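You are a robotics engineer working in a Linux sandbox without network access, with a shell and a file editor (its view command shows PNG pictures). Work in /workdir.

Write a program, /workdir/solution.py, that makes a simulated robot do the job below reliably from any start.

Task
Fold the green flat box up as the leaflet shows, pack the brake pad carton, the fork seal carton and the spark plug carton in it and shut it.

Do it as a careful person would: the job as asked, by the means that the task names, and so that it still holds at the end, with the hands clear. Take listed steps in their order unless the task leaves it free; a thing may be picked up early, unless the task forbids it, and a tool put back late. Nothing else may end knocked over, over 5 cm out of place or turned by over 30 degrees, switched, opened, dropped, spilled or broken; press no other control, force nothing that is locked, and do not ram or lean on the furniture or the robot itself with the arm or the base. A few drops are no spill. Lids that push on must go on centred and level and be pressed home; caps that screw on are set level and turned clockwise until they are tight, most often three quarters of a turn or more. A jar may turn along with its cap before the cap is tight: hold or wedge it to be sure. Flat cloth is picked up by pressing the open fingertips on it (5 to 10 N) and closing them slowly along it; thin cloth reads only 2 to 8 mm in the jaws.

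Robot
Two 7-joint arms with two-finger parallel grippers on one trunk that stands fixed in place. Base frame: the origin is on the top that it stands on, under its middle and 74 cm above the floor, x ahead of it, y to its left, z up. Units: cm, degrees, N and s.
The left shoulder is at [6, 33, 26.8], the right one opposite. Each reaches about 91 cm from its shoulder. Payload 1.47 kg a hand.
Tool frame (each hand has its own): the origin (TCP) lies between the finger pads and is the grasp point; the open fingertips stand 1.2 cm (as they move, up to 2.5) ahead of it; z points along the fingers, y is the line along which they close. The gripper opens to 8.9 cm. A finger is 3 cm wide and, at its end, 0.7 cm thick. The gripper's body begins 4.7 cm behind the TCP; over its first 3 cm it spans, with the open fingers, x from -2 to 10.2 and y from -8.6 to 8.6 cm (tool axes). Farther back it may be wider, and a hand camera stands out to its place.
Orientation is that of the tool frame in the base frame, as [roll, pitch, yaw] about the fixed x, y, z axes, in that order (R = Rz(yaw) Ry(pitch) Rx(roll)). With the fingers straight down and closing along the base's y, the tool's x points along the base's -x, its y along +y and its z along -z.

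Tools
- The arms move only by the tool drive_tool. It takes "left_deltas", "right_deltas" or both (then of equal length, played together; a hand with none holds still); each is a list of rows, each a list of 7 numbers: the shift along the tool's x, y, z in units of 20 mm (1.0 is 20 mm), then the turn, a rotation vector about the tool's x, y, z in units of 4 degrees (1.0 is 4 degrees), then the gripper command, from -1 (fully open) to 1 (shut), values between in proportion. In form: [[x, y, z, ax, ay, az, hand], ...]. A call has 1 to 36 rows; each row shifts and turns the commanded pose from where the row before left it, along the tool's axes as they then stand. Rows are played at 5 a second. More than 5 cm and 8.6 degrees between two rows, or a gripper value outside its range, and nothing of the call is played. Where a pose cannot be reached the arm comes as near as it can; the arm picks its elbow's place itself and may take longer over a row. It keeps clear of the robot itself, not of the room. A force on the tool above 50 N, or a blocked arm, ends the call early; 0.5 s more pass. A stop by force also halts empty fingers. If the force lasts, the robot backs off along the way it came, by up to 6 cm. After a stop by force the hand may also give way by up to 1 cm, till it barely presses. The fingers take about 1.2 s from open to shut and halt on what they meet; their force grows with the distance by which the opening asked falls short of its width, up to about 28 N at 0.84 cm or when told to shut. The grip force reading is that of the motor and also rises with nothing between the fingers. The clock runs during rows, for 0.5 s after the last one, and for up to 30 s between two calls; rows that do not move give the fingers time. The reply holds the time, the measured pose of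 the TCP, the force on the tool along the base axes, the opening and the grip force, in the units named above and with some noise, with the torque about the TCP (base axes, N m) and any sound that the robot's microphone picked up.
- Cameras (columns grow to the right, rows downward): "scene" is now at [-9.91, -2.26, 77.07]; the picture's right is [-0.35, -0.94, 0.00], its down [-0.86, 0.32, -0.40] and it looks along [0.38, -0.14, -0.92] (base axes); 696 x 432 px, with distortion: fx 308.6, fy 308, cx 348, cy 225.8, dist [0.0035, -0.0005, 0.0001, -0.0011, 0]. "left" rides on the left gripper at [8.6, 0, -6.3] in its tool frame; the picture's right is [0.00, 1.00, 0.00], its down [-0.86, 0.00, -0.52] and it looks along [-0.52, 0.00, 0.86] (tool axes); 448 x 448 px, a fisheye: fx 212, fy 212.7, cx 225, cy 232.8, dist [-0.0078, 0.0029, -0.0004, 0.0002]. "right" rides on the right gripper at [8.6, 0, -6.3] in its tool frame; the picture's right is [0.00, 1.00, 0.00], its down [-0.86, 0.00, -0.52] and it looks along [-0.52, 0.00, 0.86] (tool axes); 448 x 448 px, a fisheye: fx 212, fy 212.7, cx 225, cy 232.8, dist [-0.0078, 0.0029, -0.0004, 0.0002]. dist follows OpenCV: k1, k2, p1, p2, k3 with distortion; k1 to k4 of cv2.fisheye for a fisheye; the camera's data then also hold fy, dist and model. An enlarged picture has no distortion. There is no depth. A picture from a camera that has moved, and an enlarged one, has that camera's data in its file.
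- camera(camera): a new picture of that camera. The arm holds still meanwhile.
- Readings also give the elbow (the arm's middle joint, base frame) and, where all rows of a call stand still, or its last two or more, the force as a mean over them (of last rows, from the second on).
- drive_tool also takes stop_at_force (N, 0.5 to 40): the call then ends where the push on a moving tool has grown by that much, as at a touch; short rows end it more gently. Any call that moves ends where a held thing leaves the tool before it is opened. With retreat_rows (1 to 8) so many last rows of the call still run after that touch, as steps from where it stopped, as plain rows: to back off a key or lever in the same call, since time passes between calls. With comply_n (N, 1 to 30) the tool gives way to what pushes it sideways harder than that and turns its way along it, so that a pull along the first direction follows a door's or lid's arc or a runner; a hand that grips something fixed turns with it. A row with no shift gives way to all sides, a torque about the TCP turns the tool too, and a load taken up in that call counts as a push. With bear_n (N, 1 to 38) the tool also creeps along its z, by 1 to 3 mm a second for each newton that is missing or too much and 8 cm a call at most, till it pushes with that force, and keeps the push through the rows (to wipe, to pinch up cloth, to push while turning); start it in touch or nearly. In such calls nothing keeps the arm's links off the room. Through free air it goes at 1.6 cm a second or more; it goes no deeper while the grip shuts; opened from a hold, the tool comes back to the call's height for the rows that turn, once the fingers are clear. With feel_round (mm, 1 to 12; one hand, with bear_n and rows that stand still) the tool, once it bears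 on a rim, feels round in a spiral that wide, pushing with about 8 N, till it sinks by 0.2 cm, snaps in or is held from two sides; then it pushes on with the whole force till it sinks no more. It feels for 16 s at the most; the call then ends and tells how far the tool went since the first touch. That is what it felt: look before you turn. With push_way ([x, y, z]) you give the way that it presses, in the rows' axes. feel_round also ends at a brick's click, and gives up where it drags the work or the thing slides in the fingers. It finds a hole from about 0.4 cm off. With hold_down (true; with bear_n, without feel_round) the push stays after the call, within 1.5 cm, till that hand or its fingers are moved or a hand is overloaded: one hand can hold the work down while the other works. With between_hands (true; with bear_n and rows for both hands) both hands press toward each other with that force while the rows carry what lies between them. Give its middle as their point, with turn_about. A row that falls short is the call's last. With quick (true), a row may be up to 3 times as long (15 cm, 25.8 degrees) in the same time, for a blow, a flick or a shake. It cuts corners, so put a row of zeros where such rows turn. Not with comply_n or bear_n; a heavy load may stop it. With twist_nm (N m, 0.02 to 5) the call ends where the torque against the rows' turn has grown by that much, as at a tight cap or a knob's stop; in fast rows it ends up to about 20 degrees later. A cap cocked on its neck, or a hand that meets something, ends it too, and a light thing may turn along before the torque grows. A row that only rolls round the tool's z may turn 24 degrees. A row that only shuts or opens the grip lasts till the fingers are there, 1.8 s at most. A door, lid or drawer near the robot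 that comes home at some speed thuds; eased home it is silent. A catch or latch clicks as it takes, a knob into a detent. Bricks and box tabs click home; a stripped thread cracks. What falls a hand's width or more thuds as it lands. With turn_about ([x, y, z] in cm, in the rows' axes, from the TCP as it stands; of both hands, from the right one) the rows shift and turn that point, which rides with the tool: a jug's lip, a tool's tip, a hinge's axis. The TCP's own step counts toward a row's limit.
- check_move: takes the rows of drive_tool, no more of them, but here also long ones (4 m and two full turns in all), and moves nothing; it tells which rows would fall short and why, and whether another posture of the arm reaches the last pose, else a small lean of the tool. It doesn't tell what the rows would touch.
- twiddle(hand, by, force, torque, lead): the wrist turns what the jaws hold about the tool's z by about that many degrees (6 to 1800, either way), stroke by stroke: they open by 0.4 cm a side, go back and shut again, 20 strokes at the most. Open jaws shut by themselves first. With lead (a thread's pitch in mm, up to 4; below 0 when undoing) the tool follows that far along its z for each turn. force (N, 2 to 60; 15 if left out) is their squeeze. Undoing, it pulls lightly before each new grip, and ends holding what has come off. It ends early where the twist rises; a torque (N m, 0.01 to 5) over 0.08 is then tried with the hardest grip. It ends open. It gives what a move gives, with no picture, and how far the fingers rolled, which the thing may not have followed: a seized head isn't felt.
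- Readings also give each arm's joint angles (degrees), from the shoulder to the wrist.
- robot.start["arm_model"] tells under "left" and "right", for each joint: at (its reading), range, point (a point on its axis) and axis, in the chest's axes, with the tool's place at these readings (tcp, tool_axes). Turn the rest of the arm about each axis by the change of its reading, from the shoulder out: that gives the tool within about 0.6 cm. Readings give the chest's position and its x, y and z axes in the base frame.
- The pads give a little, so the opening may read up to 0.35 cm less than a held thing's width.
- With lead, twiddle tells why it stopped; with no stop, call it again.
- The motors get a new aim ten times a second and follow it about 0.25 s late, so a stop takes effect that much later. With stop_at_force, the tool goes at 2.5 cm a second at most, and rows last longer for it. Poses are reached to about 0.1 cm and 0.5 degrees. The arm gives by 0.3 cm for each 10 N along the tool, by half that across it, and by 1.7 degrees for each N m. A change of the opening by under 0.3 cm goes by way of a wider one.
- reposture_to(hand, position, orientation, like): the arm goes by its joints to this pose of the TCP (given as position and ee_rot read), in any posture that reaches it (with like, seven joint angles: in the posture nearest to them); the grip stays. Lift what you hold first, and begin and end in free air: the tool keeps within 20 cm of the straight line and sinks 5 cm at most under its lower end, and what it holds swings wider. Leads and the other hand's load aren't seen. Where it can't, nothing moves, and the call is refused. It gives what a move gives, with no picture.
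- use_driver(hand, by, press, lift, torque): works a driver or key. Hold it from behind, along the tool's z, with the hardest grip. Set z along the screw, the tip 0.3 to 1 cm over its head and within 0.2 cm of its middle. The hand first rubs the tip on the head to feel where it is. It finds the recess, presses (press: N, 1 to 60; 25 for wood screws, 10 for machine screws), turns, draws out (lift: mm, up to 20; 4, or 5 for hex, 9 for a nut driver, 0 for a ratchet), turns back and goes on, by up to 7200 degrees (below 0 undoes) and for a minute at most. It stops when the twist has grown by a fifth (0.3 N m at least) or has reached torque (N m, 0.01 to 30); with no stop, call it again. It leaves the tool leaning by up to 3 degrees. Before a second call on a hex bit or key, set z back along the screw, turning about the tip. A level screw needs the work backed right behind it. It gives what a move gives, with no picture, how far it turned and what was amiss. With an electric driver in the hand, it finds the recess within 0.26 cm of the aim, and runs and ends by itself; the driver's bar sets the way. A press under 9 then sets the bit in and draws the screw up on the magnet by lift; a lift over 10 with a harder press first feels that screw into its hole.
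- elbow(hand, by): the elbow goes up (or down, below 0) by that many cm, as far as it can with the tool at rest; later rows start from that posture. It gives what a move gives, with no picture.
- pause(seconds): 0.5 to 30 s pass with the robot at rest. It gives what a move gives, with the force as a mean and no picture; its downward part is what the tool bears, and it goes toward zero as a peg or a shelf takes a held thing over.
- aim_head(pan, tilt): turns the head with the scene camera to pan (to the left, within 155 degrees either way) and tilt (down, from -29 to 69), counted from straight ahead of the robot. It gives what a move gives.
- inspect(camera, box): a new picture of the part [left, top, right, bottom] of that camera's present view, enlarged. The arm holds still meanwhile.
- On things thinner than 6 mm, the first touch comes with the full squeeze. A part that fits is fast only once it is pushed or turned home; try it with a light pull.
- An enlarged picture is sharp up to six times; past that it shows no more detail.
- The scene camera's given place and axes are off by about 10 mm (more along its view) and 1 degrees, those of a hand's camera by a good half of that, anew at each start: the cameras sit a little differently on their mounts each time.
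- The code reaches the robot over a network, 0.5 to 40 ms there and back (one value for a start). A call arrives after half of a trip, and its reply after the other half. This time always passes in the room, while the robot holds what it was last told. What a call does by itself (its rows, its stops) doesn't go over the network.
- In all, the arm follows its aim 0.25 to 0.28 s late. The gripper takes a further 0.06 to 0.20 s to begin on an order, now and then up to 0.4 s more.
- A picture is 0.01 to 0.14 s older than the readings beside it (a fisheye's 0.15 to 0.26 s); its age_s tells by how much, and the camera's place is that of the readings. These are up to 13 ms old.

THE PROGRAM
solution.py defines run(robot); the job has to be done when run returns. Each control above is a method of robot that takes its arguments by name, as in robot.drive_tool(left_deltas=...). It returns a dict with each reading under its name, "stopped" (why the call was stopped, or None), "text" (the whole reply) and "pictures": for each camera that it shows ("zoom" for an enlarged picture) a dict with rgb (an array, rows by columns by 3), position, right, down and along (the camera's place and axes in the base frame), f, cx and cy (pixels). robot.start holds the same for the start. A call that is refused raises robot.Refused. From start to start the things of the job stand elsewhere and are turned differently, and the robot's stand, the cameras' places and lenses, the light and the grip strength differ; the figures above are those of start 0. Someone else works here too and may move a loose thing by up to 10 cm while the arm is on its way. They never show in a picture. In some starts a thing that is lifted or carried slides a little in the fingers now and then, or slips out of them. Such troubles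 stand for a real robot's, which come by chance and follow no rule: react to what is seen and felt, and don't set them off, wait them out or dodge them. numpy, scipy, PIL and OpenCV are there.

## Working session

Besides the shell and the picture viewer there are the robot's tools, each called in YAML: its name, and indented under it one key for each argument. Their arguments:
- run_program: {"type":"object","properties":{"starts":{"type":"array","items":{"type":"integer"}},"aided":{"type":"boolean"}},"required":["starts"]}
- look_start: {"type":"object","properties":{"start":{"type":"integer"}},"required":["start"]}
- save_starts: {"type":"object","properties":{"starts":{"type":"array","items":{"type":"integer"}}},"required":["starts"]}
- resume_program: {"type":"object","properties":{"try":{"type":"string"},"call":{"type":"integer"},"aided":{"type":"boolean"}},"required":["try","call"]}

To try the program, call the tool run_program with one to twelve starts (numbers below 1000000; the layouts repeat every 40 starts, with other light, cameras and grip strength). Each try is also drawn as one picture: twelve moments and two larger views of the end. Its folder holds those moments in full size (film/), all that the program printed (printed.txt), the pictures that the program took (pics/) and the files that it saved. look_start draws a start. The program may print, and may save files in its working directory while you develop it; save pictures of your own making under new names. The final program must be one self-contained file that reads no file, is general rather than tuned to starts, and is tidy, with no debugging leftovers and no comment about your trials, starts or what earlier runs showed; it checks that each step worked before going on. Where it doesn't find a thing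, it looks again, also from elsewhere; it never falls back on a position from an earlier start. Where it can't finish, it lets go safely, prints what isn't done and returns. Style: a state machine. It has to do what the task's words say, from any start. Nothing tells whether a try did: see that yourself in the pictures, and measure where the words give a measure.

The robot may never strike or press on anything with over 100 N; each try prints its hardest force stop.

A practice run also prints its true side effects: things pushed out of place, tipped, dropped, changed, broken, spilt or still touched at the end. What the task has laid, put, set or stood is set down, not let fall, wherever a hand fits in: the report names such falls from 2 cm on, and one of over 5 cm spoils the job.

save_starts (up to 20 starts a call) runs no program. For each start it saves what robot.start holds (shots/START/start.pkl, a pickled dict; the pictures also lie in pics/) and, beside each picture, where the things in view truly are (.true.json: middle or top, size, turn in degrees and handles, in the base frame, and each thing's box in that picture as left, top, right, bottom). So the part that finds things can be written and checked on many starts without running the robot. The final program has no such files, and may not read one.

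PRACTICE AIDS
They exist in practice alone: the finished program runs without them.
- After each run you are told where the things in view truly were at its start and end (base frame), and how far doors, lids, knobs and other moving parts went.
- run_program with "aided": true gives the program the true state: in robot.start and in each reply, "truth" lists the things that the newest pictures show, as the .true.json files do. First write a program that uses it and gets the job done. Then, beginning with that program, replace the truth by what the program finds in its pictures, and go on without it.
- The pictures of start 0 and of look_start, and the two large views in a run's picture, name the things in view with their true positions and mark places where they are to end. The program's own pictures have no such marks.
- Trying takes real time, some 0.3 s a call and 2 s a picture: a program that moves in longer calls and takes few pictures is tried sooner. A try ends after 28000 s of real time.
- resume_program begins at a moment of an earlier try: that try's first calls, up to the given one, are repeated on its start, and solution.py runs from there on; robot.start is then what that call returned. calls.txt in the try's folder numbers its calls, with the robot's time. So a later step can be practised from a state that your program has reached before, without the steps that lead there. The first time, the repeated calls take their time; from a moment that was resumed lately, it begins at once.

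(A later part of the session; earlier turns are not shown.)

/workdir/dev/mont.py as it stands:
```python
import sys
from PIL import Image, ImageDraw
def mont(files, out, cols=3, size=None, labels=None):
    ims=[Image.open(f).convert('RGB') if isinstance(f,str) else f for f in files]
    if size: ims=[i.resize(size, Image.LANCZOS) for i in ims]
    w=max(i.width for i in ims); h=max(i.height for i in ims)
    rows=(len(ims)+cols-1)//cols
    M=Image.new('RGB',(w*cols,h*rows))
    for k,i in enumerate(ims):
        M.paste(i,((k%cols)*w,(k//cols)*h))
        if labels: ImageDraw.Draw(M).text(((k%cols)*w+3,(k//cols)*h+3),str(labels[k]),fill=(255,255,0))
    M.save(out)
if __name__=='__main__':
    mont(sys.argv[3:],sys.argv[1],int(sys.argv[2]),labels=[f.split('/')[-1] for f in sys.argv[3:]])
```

run_program:
  starts: [0]
  aided: true

```text
start 0: the program ran to its end; ended at 3 s after 4 calls; force stops 0; side effects: none; picture: runs/003_start0/film.png
truly, at the start (base frame, cm): green flat box middle [25.7, -28.0, 0.2], turned -58.0 degrees; brake pad carton middle [20.3, -5.2, 1.1], turned -177.0 degrees; green flat box inside top [25.8, -27.9, 0.3], turned -58.0 degrees; fork seal carton middle [21.6, 7.3, 1.0], turned 25.0 degrees; spark plug carton middle [7.7, -10.0, 1.2], turned -66.0 degrees; box leaflet middle [56.0, 2.9, 13.3], turned -45.0 degrees; green flat box left lid wing middle [37.5, -7.4, 0.2], turned to 0.0 degrees (shut 90.0, open 0.0); green flat box lid middle [43.1, -17.0, 0.2], turned to 0.0 degrees (shut 90.0, open 0.0); green flat box left back ear middle [28.1, -12.2, 0.2], turned to 0.0 degrees (shut 90.0, open 0.0); green flat box lid flap middle [51.2, -11.8, 0.2], turned to 0.0 degrees (shut 90.0, open 0.0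); green flat box back wall middle [34.6, -22.3, 0.2], turned to -0.0 degrees (shut 90.0, open 0.0); green flat box right side middle [32.1, -38.2, 0.2], turned to 0.0 degrees (shut 90.0, open 0.0); green flat box right back ear middle [41.0, -32.5, 0.2], turned to 0.0 degrees (shut 90.0, open 0.0); green flat box right lid wing middle [49.3, -26.1, 0.2], turned to 0.0 degrees (shut 90.0, open 0.0); green flat box left side middle [19.2, -17.8, 0.2], turned to 0.0 degrees (shut 90.0, open 0.0); green flat box right front ear middle [23.0, -43.9, 0.2], turned to -0.0 degrees (shut 90.0, open 0.0)
truly, at the end (base frame, cm): green flat box middle [25.7, -28.0, 0.2], turned -58.0 degrees; brake pad carton middle [20.3, -5.2, 1.1], turned -177.0 degrees; green flat box inside top [25.8, -27.9, 0.3], turned -58.0 degrees; fork seal carton middle [21.6, 7.3, 1.0], turned 25.0 degrees; spark plug carton middle [7.7, -10.0, 1.2], turned -66.0 degrees; green flat box right side middle [32.1, -38.2, 0.2], turned to 0.0 degrees (shut 90.0, open 0.0); green flat box right back ear middle [41.0, -32.5, 0.2], turned to 0.0 degrees (shut 90.0, open 0.0); green flat box right front ear middle [23.0, -43.9, 0.2], turned to -0.0 degrees (shut 90.0, open 0.0); green flat box right lid wing middle [49.3, -26.1, 0.2], turned to 0.0 degrees (shut 90.0, open 0.0); green flat box back wall middle [34.6, -22.3, 0.2], turned to -0.0 degrees (shut 90.0, open 0.0); green flat box front wall middle [16.7, -33.6, 0.2], turned to -0.0 degrees (shut 90.0, open 0.0)
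truly, parts that move: green flat box left lid wing turns from 90 (shut) to 0 (open) degrees: 0 at the start, 0 to 0 on the way, 0 at the end; green flat box lid turns from 90 (shut) to 0 (open) degrees: 0 at the start, 0 to 0 on the way, 0 at the end; green flat box left back ear turns from 90 (shut) to 0 (open) degrees: 0 at the start, 0 to 0 on the way, 0 at the end; green flat box lid flap turns from 90 (shut) to 0 (open) degrees: 0 at the start, 0 to 0 on the way, 0 at the end; green flat box back wall turns from 90 (shut) to 0 (open) degrees: -0 at the start, -0 to -0 on the way, -0 at the end; green flat box right side turns from 90 (shut) to 0 (open) degrees: 0 at the start, 0 to 0 on the way, 0 at the end; green flat box right back ear turns from 90 (shut) to 0 (open) degrees: 0 at the start, 0 to 0 on the way, 0 at the end; green flat box right lid wing turns from 90 (shut) to 0 (open) degrees: 0 at the start, 0 to 0 on the way, 0 at the end

right_force: [-0.3, 0.2, 0.0]
right_torque: [0.01, 0.0, 0.0]
right_gripper_width: 8.87
right_finger_force: 0.1
right_joint angles: [-76.9, -21.1, 46.0, 114.5, 15.2, 80.8, 144.7]
right_elbow: [7.96, -25.53, 55.56]
chest position: [0.01, -0.0, 26.8]
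chest axes: [[1.0, 0.0, 0.0], [0.0, 1.0, 0.0], [0.0, 0.0, 1.0]]
head pan, tilt: [3.0, 45.0] dict_keys([])
taken
2.17 times; it has an f, cx and cy of its own
{'position': array([-6.81,  0.49, 80.04]), 'right': array([ 0.0531, -0.9986,  0.    ]), 'down': array([-0.7061, -0.0375, -0.7071]), 'along': array([ 0.7061,  0.0375, -0.7071]), 'f': 668.8, 'cx': 343.2, 'cy': 207.9, 'age_s': 0.022} (434, 696, 3)
[{'name': 'green flat box', 'centre': [25.7, -28.0, 0.2], 'size': [19.3, 16.3, 0.3], 'yaw': -58.0, 'tilt': 0, 'foot_top_z': [0.0, 0.3]}, {'name': 'brake pad carton', 'centre': [20.3, -5.2, 1.1], 'size': [7.8, 5.0, 2.2], 'yaw': -177.0, 'tilt': 0, 'foot_top_z': [0.0, 2.2]}, {'name': 'green flat box inside', 'top': [25.8, -27.9, 0.3], 'size': [16.6, 12.6], 'yaw': -58.0}, {'name': 'fork seal carton', 'centre': [21.6, 7.3, 1.0], 'size': [5.0, 5.0, 2.0], 'yaw': 25.0, 'tilt': 0, 'foot_top_z': [0.0, 2.0]}, {'name': 'spark plug carton', 'centre': [7.7, -10.0, 1.2], 'size': [8.8, 2.5, 2.3], 'yaw': -66.0, 'tilt': 0, 'foot_top_z': [0.0, 2.3]}, {'name': 'green flat box right side', 'centre': [32.1, -38.2, 0.2], 'moves': 'turns', 'axis': [-0.85, -0.53, 0.0], 'pivot': [30.8, -36.1, 0.2], 'now': 0.0, 'shut_open': [90.0, 0.0]}, {'name': 'green flat box right back ear', 'centre': [41.0, -32.5, 0.2], 'handles': [[42.5, -31.1, 0.2]], 'moves': 'turns', 'axis': [0.53, -0.85, 0.0], 'pivot': [38.8, -34.0, 0.2], 'now': 0.0, 'shut_open': [90.0, 0.0]}, {'name': 'green flat box right front ear', 'centre': [23.0, -43.9, 0.2], 'handles': [[20.9, -44.7, 0.2]], 'moves': 'turns', 'axis': [-0.53, 0.85, 0.0], 'pivot': [25.5, -42.4, 0.2], 'now': -0.0, 'shut_open': [90.0, 0.0]}, {'name': 'green flat box right lid wing', 'centre': [49.3, -26.1, 0.2], 'handles': [[50.9, -26.7, 0.2]], 'moves': 'turns', 'axis': [-0.85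, -0.53, 0.0], 'pivot': [48.0, -24.7, 0.2], 'now': 0.0, 'shut_open': [90.0, 0.0]}, {'name': 'green flat box back wall', 'centre': [34.6, -22.3, 0.2], 'moves': 'turns', 'axis': [0.53, -0.85, 0.0], 'pivot': [32.6, -23.6, 0.2], 'now': -0.0, 'shut_open': [90.0, 0.0]}, {'name': 'green flat box front wall', 'centre': [16.7, -33.6, 0.2], 'moves': 'turns', 'axis': [-0.53, 0.85, 0.0], 'pivot': [18.8, -32.3, 0.2], 'now': -0.0, 'shut_open': [90.0, 0.0]}]
```

```bash
cd /workdir; ls -R runs/003_start0; head -c 3000 runs/003_start0/printed.txt; cat runs/003_start0/calls.txt
```

```text
runs/003_start0:
calls.txt
film
film.png
pics
printed.txt
solution.py

runs/003_start0/film:
00_0s.png
01_0s.png
02_0s.png
03_3s.png
04_3s.png
05_3s.png
06_3s.png
07_3s.png
08_3s.png
09_3s.png
10_3s.png
11_3s.png

runs/003_start0/pics:
000_left.json
000_left.png
000_right.json
000_right.png
000_scene.json
000_scene.png
003_scene.json
003_scene.png
004_zoom.json
004_zoom.png
['Refused', 'start']
clock: 1.9
left_position: [30.01, 30.03, 34.97]
left_ee_rot: [-179.8, -0.1, -180.0]
left_force: [0.7, -0.5, 0.4]
left_torque: [0.02, -0.02, -0.01]
left_gripper_width: 8.87
left_finger_force: 0.0
left_joint angles: [45.0, -51.3, -21.4, 133.5, -16.4, 95.6, -150.4]
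left_elbow: [-6.73, 48.35, 48.82]
right_position: [44.02, -48.13, 32.7]
right_ee_rot: [180.0, 0.0, 180.0]
right_force: [0.6, -0.1, -0.1]
right_torque: [0.01, 0.02, -0.03]
right_gripper_width: 8.87
right_finger_force: 0.0
right_joint angles: [-76.9, -21.1, 46.0, 114.5, 15.2, 80.9, 144.7]
right_elbow: [7.96, -25.53, 55.56]
chest position: [0.01, 0.01, 26.8]
chest axes: [[1.0, 0.0001, 0.0], [-0.0001, 1.0, 0.0], [0.0, 0.0, 1.0]]
head pan, tilt: [-20.4, 66.4]
clock: 3.2
left_position: [30.01, 30.03, 34.96]
left_ee_rot: [-179.9, -0.2, -180.0]
left_force: [0.3, 0.3, 0.2]
left_torque: [-0.01, 0.01, -0.01]
left_gripper_width: 8.87
left_finger_force: 0.0
left_joint angles: [45.0, -51.2, -21.4, 133.4, -16.4, 95.7, -150.4]
left_elbow: [-6.43, 48.25, 49.01]
right_position: [44.0, -48.16, 32.7]
right_ee_rot: [180.0, 0.0, 180.0]
right_force: [-0.3, 0.2, 0.0]
right_torque: [0.01, 0.0, 0.0]
right_gripper_width: 8.87
right_finger_force: 0.1
right_joint angles: [-76.9, -21.1, 46.0, 114.5, 15.2, 80.8, 144.7]
right_elbow: [7.96, -25.53, 55.56]
chest position: [0.01, -0.0, 26.8]
chest axes: [[1.0, 0.0, 0.0], [0.0, 1.0, 0.0], [0.0, 0.0, 1.0]]
head pan, tilt: [3.0, 45.0] dict_keys([])
taken
2.17 times; it has an f, cx and cy of its own
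{'position': array([-6.81,  0.49, 80.04]), 'right': array([ 0.0531, -0.9986,  0.    ]), 'down': array([-0.7061, -0.0375, -0.7071]), 'along': array([ 0.7061,  0.0375, -0.7071]), 'f': 668.8, 'cx': 343.2, 'cy': 207.9, 'age_s': 0.022} (434, 696, 3)
[{'name': 'green flat box', 'centre': [25.7, -28.0, 0.2], 'size': [19.3, 16.3, 0.3], 'yaw': -58.0, 'tilt': 0, 'foot_top_z': [0.0, 0.3]}, {'name': 'brake pad carton', 'centre': [20.3, -5.2, 1.1], 'size': [7.8, 5.0, 2.2], 'yaw': -177.0, 'tilt': 0, 'foot_top_z': [0.0, 2.2]}, {'name': 'green flat box inside', 'top': [25.8, -27.9, 0.3], 'size': [16.6, 12.6], 'yaw': -58.0}, {'name': 'fork seal carton', 'centre': [21.6, 7.3, 1.0], 'size': [5.0, 5.0, 2.0], 'yaw': 25.0, 'tilt': 0, 'foot_top_z': [0.0, 2.0]}, {'name': 'spark plug carton', 'centre': [7.7, -10.0, 1.2], 'size': [8.8, 2.5, 2.3], 'yaw': -66.0, 'tilt': 0, 'foot_top_z': [0.0, 2.3]}, {'name': 'green flat box right side', 'centre': [32.1, -38.2, 0.2], 'moves': 'turns', 'axis': [-0.85, -0.53, 0.0], 'pivot': [30.8, -36.1, 0.2], 'now': 0.0, 'shut_open': [90.0, 0.0]}, {'name': 'green flat box right back ear', 'centre': [41.0, -32.5, 0.2], 'handles': [[42.5, -31.1, 0.2]], 'moves': 'turns', 'axis': [0.53, -0.85, 0.0], 'pivot': [38.8, -34.0, 0.2], 'now': 0.0, 'shut_open': [90.0, 0.0]}, {'name': 'green flat box right front ear', 'centre': [23.0, -43.9, 0.2], 'handles': [[20.9, -44.7, 0.2]], 'moves': 'turns', 'axis': [-0.53, 0.85, 0.0], 'pivot': [25.5, -42.4, 0.2], 'now': -0.0, 'sh1 1.9 s reposture_to
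2 3.2 s aim_head
3 3.2 s camera
4 3.2 s inspect
```

View /workdir/runs/003_start0/film.png

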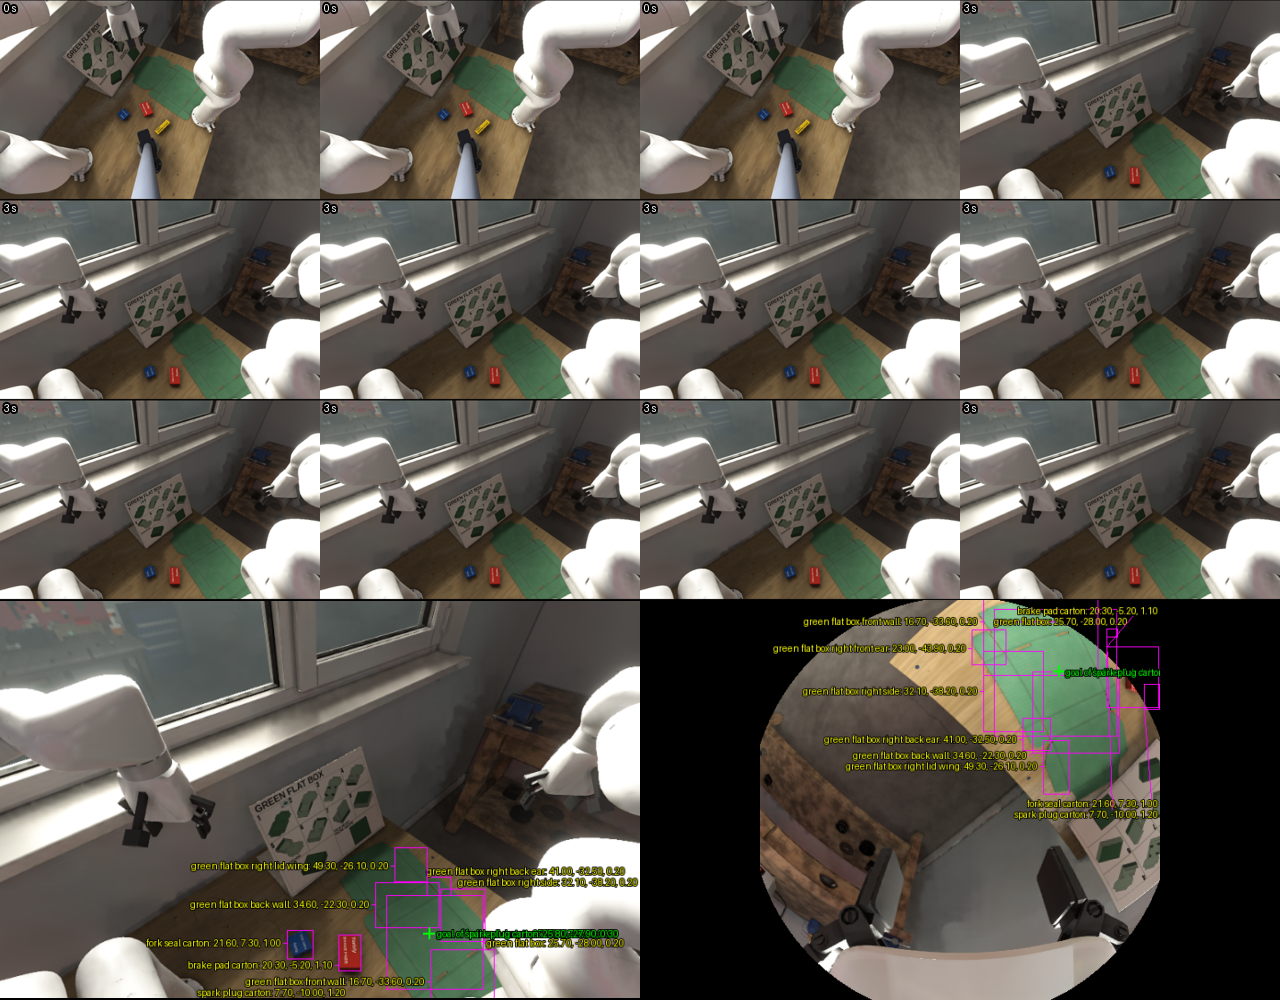

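```bash
cd /workdir; cat > solution.py <<'E'
import numpy as np
from scipy.spatial.transform import Rotation as Rot
def cam_pose(cpos, look, up_hint):
    look=np.array(look,float)-cpos; look/=np.linalg.norm(look)
    up=np.array(up_hint,float)
    right=np.cross(look,up); right/=np.linalg.norm(right)
    down=np.cross(look,right)
    C=np.column_stack([right,down,look])
    Ct=np.column_stack([[0,1,0],[-0.856,0,-0.517],[-0.517,0,0.856]])
    R=C@np.linalg.inv(Ct)
    R=Rot.from_matrix(R).as_matrix()
    return cpos-R@np.array([8.6,0,-6.3]), R
def go(robot,hand,p,R):
    return robot.reposture_to(hand=hand, position=[float(v) for v in p], orientation=[float(v) for v in Rot.from_matrix(R).as_euler('xyz',degrees=True)])
def run(robot):
    p,R=cam_pose(np.array([36.,-17,33]),[56,3,13],[0,0,-1])
    print(p,Rot.from_matrix(R).as_euler('xyz',degrees=True))
    robot.reposture_to(hand='left', position=[25,15,35], orientation=[180,0,180])
    r=robot.aim_head(pan=3, tilt=45)
    for b in ([265,165,345,215],[345,155,425,205],[280,200,360,250],[345,190,425,240],[290,240,370,290],[350,220,430,270],[255,155,440,310]):
        robot.inspect(camera='scene', box=b)
    p,R=cam_pose(np.array([32.,-21,30]),[56,3,13],[0,0,-1])
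    r=go(robot,'right',p,R)
    r=robot.camera(camera='right')
    for b in ([60,60,230,230],[220,60,390,230],[60,200,230,370],[220,200,390,370],[50,50,400,400]):
        robot.inspect(camera='right', box=b)
    p,R=cam_pose(np.array([30.,-25,36]),[30.1,-25,0],[-0.85,-0.53,0])
    r=go(robot,'right',p,R)
    r=robot.camera(camera='right')
    for b in ([60,60,230,230],[220,60,390,230],[60,200,230,370],[220,200,390,370],[50,50,400,400]):
        robot.inspect(camera='right', box=b)
    print(r['truth'])
E
```

```text
(no output)
```

run_program:
  starts: [0]
  aided: true

```text
start 0: the program ran to its end; ended at 7 s after 23 calls; force stops 0; side effects: none; picture: runs/004_start0/film.png
truly, at the start (base frame, cm): green flat box middle [25.7, -28.0, 0.2], turned -58.0 degrees; brake pad carton middle [20.3, -5.2, 1.1], turned -177.0 degrees; green flat box inside top [25.8, -27.9, 0.3], turned -58.0 degrees; fork seal carton middle [21.6, 7.3, 1.0], turned 25.0 degrees; spark plug carton middle [7.7, -10.0, 1.2], turned -66.0 degrees; box leaflet middle [56.0, 2.9, 13.3], turned -45.0 degrees; green flat box left lid wing middle [37.5, -7.4, 0.2], turned to 0.0 degrees (shut 90.0, open 0.0); green flat box lid middle [43.1, -17.0, 0.2], turned to 0.0 degrees (shut 90.0, open 0.0); green flat box left back ear middle [28.1, -12.2, 0.2], turned to 0.0 degrees (shut 90.0, open 0.0); green flat box lid flap middle [51.2, -11.8, 0.2], turned to 0.0 degrees (shut 90.0, open 0.0); green flat box back wall middle [34.6, -22.3, 0.2], turned to -0.0 degrees (shut 90.0, open 0.0); green flat box right side middle [32.1, -38.2, 0.2], turned to 0.0 degrees (shut 90.0, open 0.0); green flat box right back ear middle [41.0, -32.5, 0.2], turned to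 0.0 degrees (shut 90.0, open 0.0); green flat box right lid wing middle [49.3, -26.1, 0.2], turned to 0.0 degrees (shut 90.0, open 0.0); green flat box left side middle [19.2, -17.8, 0.2], turned to 0.0 degrees (shut 90.0, open 0.0); green flat box right front ear middle [23.0, -43.9, 0.2], turned to -0.0 degrees (shut 90.0, open 0.0)
truly, at the end (base frame, cm): green flat box middle [25.7, -28.0, 0.2], turned -58.0 degrees; brake pad carton middle [20.3, -5.2, 1.1], turned -177.0 degrees; green flat box inside top [25.8, -27.9, 0.3], turned -58.0 degrees; fork seal carton middle [21.6, 7.3, 1.0], turned 25.0 degrees; spark plug carton middle [7.7, -10.0, 1.2], turned -66.0 degrees; green flat box back wall middle [34.6, -22.3, 0.2], turned to -0.0 degrees (shut 90.0, open 0.0); green flat box lid middle [43.1, -17.0, 0.2], turned to 0.0 degrees (shut 90.0, open 0.0); green flat box left back ear middle [28.1, -12.2, 0.2], turned to 0.0 degrees (shut 90.0, open 0.0); green flat box right back ear middle [41.0, -32.5, 0.2], turned to 0.0 degrees (shut 90.0, open 0.0); green flat box left side middle [19.2, -17.8, 0.2], turned to 0.0 degrees (shut 90.0, open 0.0); green flat box right side middle [32.1, -38.2, 0.2], turned to 0.0 degrees (shut 90.0, open 0.0); green flat box left lid wing middle [37.5, -7.4, 0.2], turned to 0.0 degrees (shut 90.0, open 0.0); green flat box right lid wing middle [49.3, -26.1, 0.2], turned to 0.0 degrees (shut 90.0, open 0.0); green flat box front wall middle [16.7, -33.6, 0.2], turned to -0.0 degrees (shut 90.0, open 0.0); green flat box lid flap middle [51.2, -11.8, 0.2], turned to 0.0 degrees (shut 90.0, open 0.0); green flat box wall top middle [14.4, -35.1, 0.2], turned to -0.0 degrees (shut 90.0, open 0.0)
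truly, parts that move: green flat box left lid wing turns from 90 (shut) to 0 (open) degrees: 0 at the start, 0 to 0 on the way, 0 at the end; green flat box lid turns from 90 (shut) to 0 (open) degrees: 0 at the start, 0 to 0 on the way, 0 at the end; green flat box left back ear turns from 90 (shut) to 0 (open) degrees: 0 at the start, 0 to 0 on the way, 0 at the end; green flat box lid flap turns from 90 (shut) to 0 (open) degrees: 0 at the start, 0 to 0 on the way, 0 at the end; green flat box back wall turns from 90 (shut) to 0 (open) degrees: -0 at the start, -0 to -0 on the way, -0 at the end; green flat box right side turns from 90 (shut) to 0 (open) degrees: 0 at the start, 0 to 0 on the way, 0 at the end; green flat box right back ear turns from 90 (shut) to 0 (open) degrees: 0 at the start, 0 to 0 on the way, 0 at the end; green flat box right lid wing turns from 90 (shut) to 0 (open) degrees: 0 at the start, 0 to 0 on the way, 0 at the end
top': [25.8, -27.9, 0.3], 'size': [16.6, 12.6], 'yaw': -58.0}, {'name': 'fork seal carton', 'centre': [21.6, 7.3, 1.0], 'size': [5.0, 5.0, 2.0], 'yaw': 25.0, 'tilt': 0, 'foot_top_z': [0.0, 2.0]}, {'name': 'spark plug carton', 'centre': [7.7, -10.0, 1.2], 'size': [8.8, 2.5, 2.3], 'yaw': -66.0, 'tilt': 0, 'foot_top_z': [0.0, 2.3]}, {'name': 'green flat box back wall', 'centre': [34.6, -22.3, 0.2], 'moves': 'turns', 'axis': [0.53, -0.85, 0.0], 'pivot': [32.6, -23.6, 0.2], 'now': -0.0, 'shut_open': [90.0, 0.0]}, {'name': 'green flat box lid', 'centre': [43.1, -17.0, 0.2], 'moves': 'turns', 'axis': [0.53, -0.85, 0.0], 'pivot': [36.6, -21.0, 0.2], 'now': 0.0, 'shut_open': [90.0, 0.0]}, {'name': 'green flat box left back ear', 'centre': [28.1, -12.2, 0.2], 'handles': [[30.4, -11.9, 0.2]], 'moves': 'turns', 'axis': [0.53, -0.85, 0.0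], 'pivot': [25.8, -13.5, 0.2], 'now': 0.0, 'shut_open': [90.0, 0.0]}, {'name': 'green flat box right back ear', 'centre': [41.0, -32.5, 0.2], 'handles': [[42.5, -31.1, 0.2]], 'moves': 'turns', 'axis': [0.53, -0.85, 0.0], 'pivot': [38.8, -34.0, 0.2], 'now': 0.0, 'shut_open': [90.0, 0.0]}, {'name': 'green flat box left side', 'centre': [19.2, -17.8, 0.2], 'moves': 'turns', 'axis': [0.85, 0.53, 0.0], 'pivot': [20.5, -19.8, 0.2], 'now': 0.0, 'shut_open': [90.0, 0.0]}, {'name': 'green flat box right side', 'centre': [32.1, -38.2, 0.2], 'moves': 'turns', 'axis': [-0.85, -0.53, 0.0], 'pivot': [30.8, -36.1, 0.2], 'now': 0.0, 'shut_open': [90.0, 0.0]}, {'name': 'green flat box left lid wing', 'centre': [37.5, -7.4, 0.2], 'handles': [[37.7, -5.7, 0.2]], 'moves': 'turns', 'axis': [0.85, 0.53, 0.0], 'pivot': [38.2, -9.2, 0.2], 'now': 0.0, 'shut_open': [90.0, 0.0]}, {'name': 'green flat box right lid wing', 'centre': [49.3, -26.1, 0.2], 'handles': [[50.9, -26.7, 0.2]], 'moves': 'turns', 'axis': [-0.85, -0.53, 0.0], 'pivot': [48.0, -24.7, 0.2], 'now': 0.0, 'shut_open': [90.0, 0.0]}, {'name': 'green flat box front wall', 'centre': [16.7, -33.6, 0.2], 'moves': 'turns', 'axis': [-0.53, 0.85, 0.0], 'pivot': [18.8, -32.3, 0.2], 'now': -0.0, 'shut_open': [90.0, 0.0]}, {'name': 'green flat box lid flap', 'centre': [51.2, -11.8, 0.2], 'handles': [[52.3, -11.2, 0.2]], 'moves': 'turns', 'axis': [0.53, -0.85, 0.0], 'pivot': [49.6, -12.9, 0.2], 'now': 0.0, 'shut_open': [90.0, 0.0]}, {'name': 'green flat box wall top', 'centre': [14.4, -35.1, 0.2], 'moves': 'turns', 'axis': [-0.53, 0.85, 0.0], 'pivot': [14.7, -34.9, 0.2], 'now': -0.0, 'shut_open': [90.0, 0.0]}]
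```

```bash
cd /workdir; ls runs/004_start0/pics/*.png; python3 dev/mont.py view/m.png 3 runs/004_start0/pics/00[3-9]_zoom.png; python3 dev/mont.py view/m2.png 3 runs/004_start0/pics/01[1-6]*.png;  python3 dev/mont.py view/m3.png 3 runs/004_start0/pics/01[89]*.png runs/004_start0/pics/02*.png
```

```text
runs/004_start0/pics/000_left.png
runs/004_start0/pics/000_right.png
runs/004_start0/pics/000_scene.png
runs/004_start0/pics/003_zoom.png
runs/004_start0/pics/004_zoom.png
runs/004_start0/pics/005_zoom.png
runs/004_start0/pics/006_zoom.png
runs/004_start0/pics/007_zoom.png
runs/004_start0/pics/008_zoom.png
runs/004_start0/pics/009_zoom.png
runs/004_start0/pics/011_right.png
runs/004_start0/pics/012_zoom.png
runs/004_start0/pics/013_zoom.png
runs/004_start0/pics/014_zoom.png
runs/004_start0/pics/015_zoom.png
runs/004_start0/pics/016_zoom.png
runs/004_start0/pics/019_right.png
runs/004_start0/pics/020_zoom.png
runs/004_start0/pics/021_zoom.png
runs/004_start0/pics/022_zoom.png
runs/004_start0/pics/023_zoom.png
runs/004_start0/pics/024_zoom.png
```

View /workdir/view/m2.png

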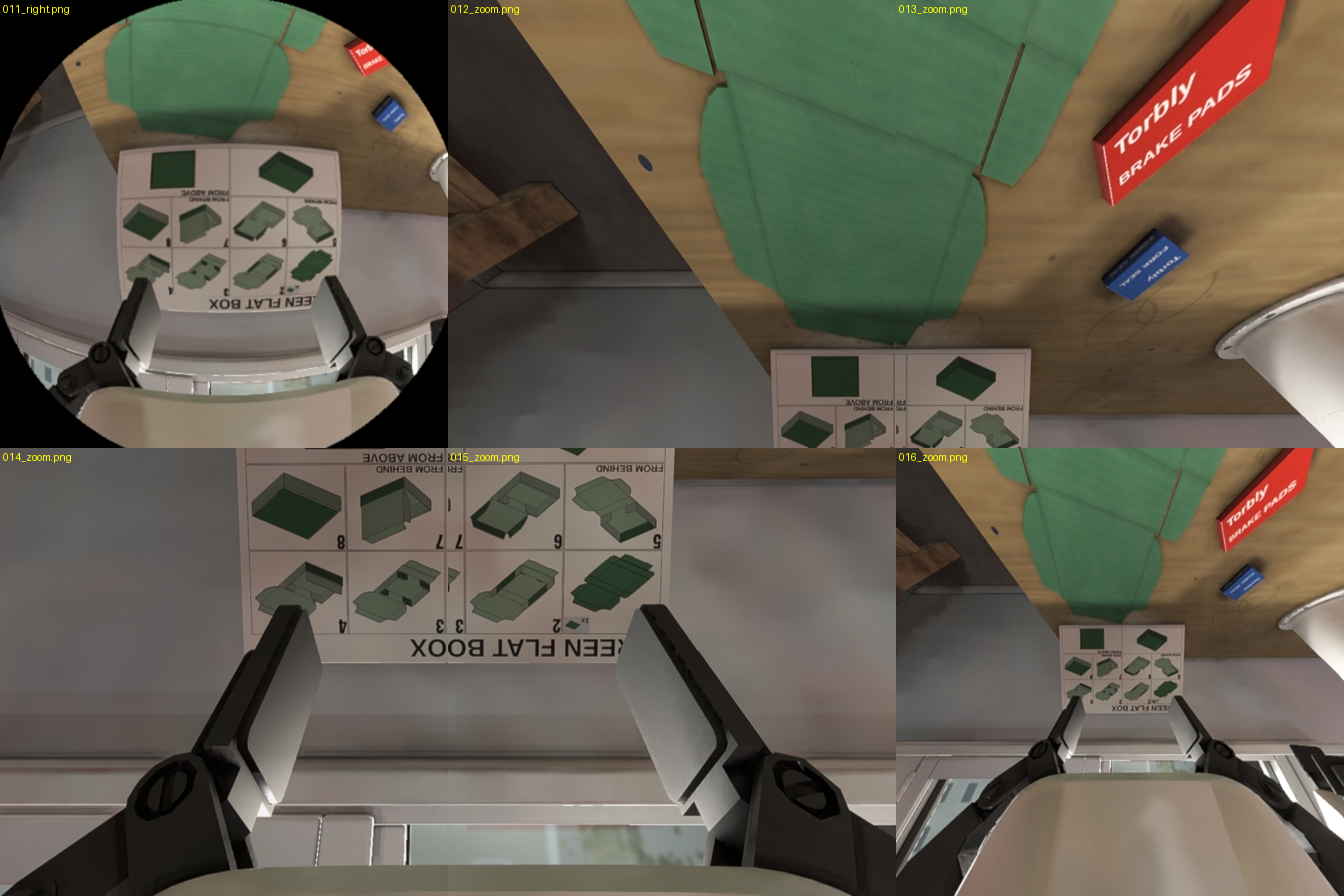

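View /workdir/view/m3.png

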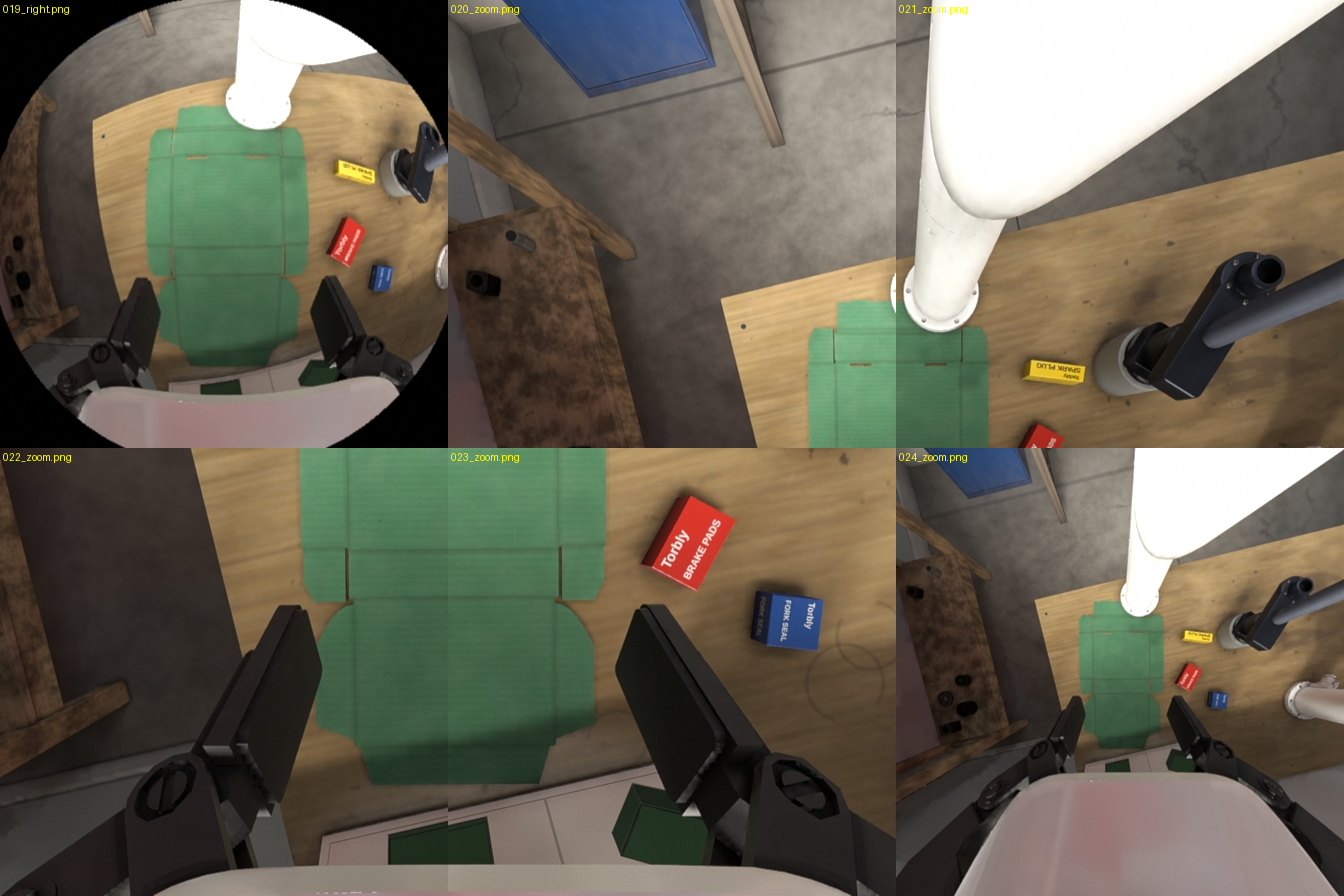

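```bash
cd /workdir; cat > solution.py <<'E'
import numpy as np
from scipy.spatial.transform import Rotation as Rot
def cam_pose(cpos, look, up_hint):
    look=np.array(look,float)-cpos; look/=np.linalg.norm(look)
    up=np.array(up_hint,float)
    right=np.cross(look,up); right/=np.linalg.norm(right)
    down=np.cross(look,right)
    C=np.column_stack([right,down,look])
    Ct=np.column_stack([[0,1,0],[-0.856,0,-0.517],[-0.517,0,0.856]])
    R=C@np.linalg.inv(Ct)
    R=Rot.from_matrix(R).as_matrix()
    return cpos-R@np.array([8.6,0,-6.3]), R
def go(robot,hand,p,R):
    return robot.reposture_to(hand=hand, position=[float(v) for v in p], orientation=[float(v) for v in Rot.from_matrix(R).as_euler('xyz',degrees=True)])
def run(robot):
    robot.reposture_to(hand='left', position=[25,15,35], orientation=[180,0,180])
    p,R=cam_pose(np.array([35.,-18,32]),[56,3,19],[0,0,-1])
    r=go(robot,'right',p,R)
    r=robot.camera(camera='right')
    for y in (110,160,205):
        for x in (125,175,225,275):
            robot.inspect(camera='right', box=[x-8,y-5,x+62,y+65])
E
```

```text
(no output)
```

run_program:
  starts: [0]

```text
start 0: the program ran to its end; ended at 4 s after 15 calls; force stops 0; side effects: none; picture: runs/005_start0/film.png
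truly, at the start (base frame, cm): green flat box middle [25.7, -28.0, 0.2], turned -58.0 degrees; brake pad carton middle [20.3, -5.2, 1.1], turned -177.0 degrees; green flat box inside top [25.8, -27.9, 0.3], turned -58.0 degrees; fork seal carton middle [21.6, 7.3, 1.0], turned 25.0 degrees; spark plug carton middle [7.7, -10.0, 1.2], turned -66.0 degrees; box leaflet middle [56.0, 2.9, 13.3], turned -45.0 degrees; green flat box left lid wing middle [37.5, -7.4, 0.2], turned to 0.0 degrees (shut 90.0, open 0.0); green flat box lid middle [43.1, -17.0, 0.2], turned to 0.0 degrees (shut 90.0, open 0.0); green flat box left back ear middle [28.1, -12.2, 0.2], turned to 0.0 degrees (shut 90.0, open 0.0); green flat box lid flap middle [51.2, -11.8, 0.2], turned to 0.0 degrees (shut 90.0, open 0.0); green flat box back wall middle [34.6, -22.3, 0.2], turned to -0.0 degrees (shut 90.0, open 0.0); green flat box right side middle [32.1, -38.2, 0.2], turned to 0.0 degrees (shut 90.0, open 0.0); green flat box right back ear middle [41.0, -32.5, 0.2], turned to 0.0 degrees (shut 90.0, open 0.0); green flat box right lid wing middle [49.3, -26.1, 0.2], turned to 0.0 degrees (shut 90.0, open 0.0); green flat box left side middle [19.2, -17.8, 0.2], turned to 0.0 degrees (shut 90.0, open 0.0); green flat box right front ear middle [23.0, -43.9, 0.2], turned to -0.0 degrees (shut 90.0, open 0.0)
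truly, at the end (base frame, cm): green flat box middle [25.7, -28.0, 0.2], turned -58.0 degrees; brake pad carton middle [20.3, -5.2, 1.1], turned -177.0 degrees; green flat box inside top [25.8, -27.9, 0.3], turned -58.0 degrees; fork seal carton middle [21.6, 7.3, 1.0], turned 25.0 degrees; spark plug carton middle [7.7, -10.0, 1.2], turned -66.0 degrees; box leaflet middle [56.0, 2.9, 13.3], turned -45.0 degrees; green flat box left lid wing middle [37.5, -7.4, 0.2], turned to 0.0 degrees (shut 90.0, open 0.0); green flat box lid middle [43.1, -17.0, 0.2], turned to 0.0 degrees (shut 90.0, open 0.0); green flat box lid flap middle [51.2, -11.8, 0.2], turned to 0.0 degrees (shut 90.0, open 0.0); green flat box back wall middle [34.6, -22.3, 0.2], turned to -0.0 degrees (shut 90.0, open 0.0); green flat box left back ear middle [28.1, -12.2, 0.2], turned to 0.0 degrees (shut 90.0, open 0.0); green flat box right lid wing middle [49.3, -26.1, 0.2], turned to 0.0 degrees (shut 90.0, open 0.0); green flat box right back ear middle [41.0, -32.5, 0.2], turned to 0.0 degrees (shut 90.0, open 0.0); green flat box left side middle [19.2, -17.8, 0.2], turned to 0.0 degrees (shut 90.0, open 0.0); green flat box right side middle [32.1, -38.2, 0.2], turned to 0.0 degrees (shut 90.0, open 0.0)
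truly, parts that move: green flat box left lid wing turns from 90 (shut) to 0 (open) degrees: 0 at the start, 0 to 0 on the way, 0 at the end; green flat box lid turns from 90 (shut) to 0 (open) degrees: 0 at the start, 0 to 0 on the way, 0 at the end; green flat box left back ear turns from 90 (shut) to 0 (open) degrees: 0 at the start, 0 to 0 on the way, 0 at the end; green flat box lid flap turns from 90 (shut) to 0 (open) degrees: 0 at the start, 0 to 0 on the way, 0 at the end; green flat box back wall turns from 90 (shut) to 0 (open) degrees: -0 at the start, -0 to -0 on the way, -0 at the end; green flat box right side turns from 90 (shut) to 0 (open) degrees: 0 at the start, 0 to 0 on the way, 0 at the end; green flat box right back ear turns from 90 (shut) to 0 (open) degrees: 0 at the start, 0 to 0 on the way, 0 at the end; green flat box right lid wing turns from 90 (shut) to 0 (open) degrees: 0 at the start, 0 to 0 on the way, 0 at the end
```

```bash
cd /workdir; python3 - <<'E'
import sys,glob; sys.path.insert(0,'dev')
from mont import mont
from PIL import Image, ImageOps
fs=sorted(glob.glob('runs/005_start0/pics/*zoom.png'))[::-1]
mont([ImageOps.autocontrast(Image.open(f).convert('RGB').rotate(180)) for f in fs],'view/m.png',4)
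E
```

```text
(no output)
```

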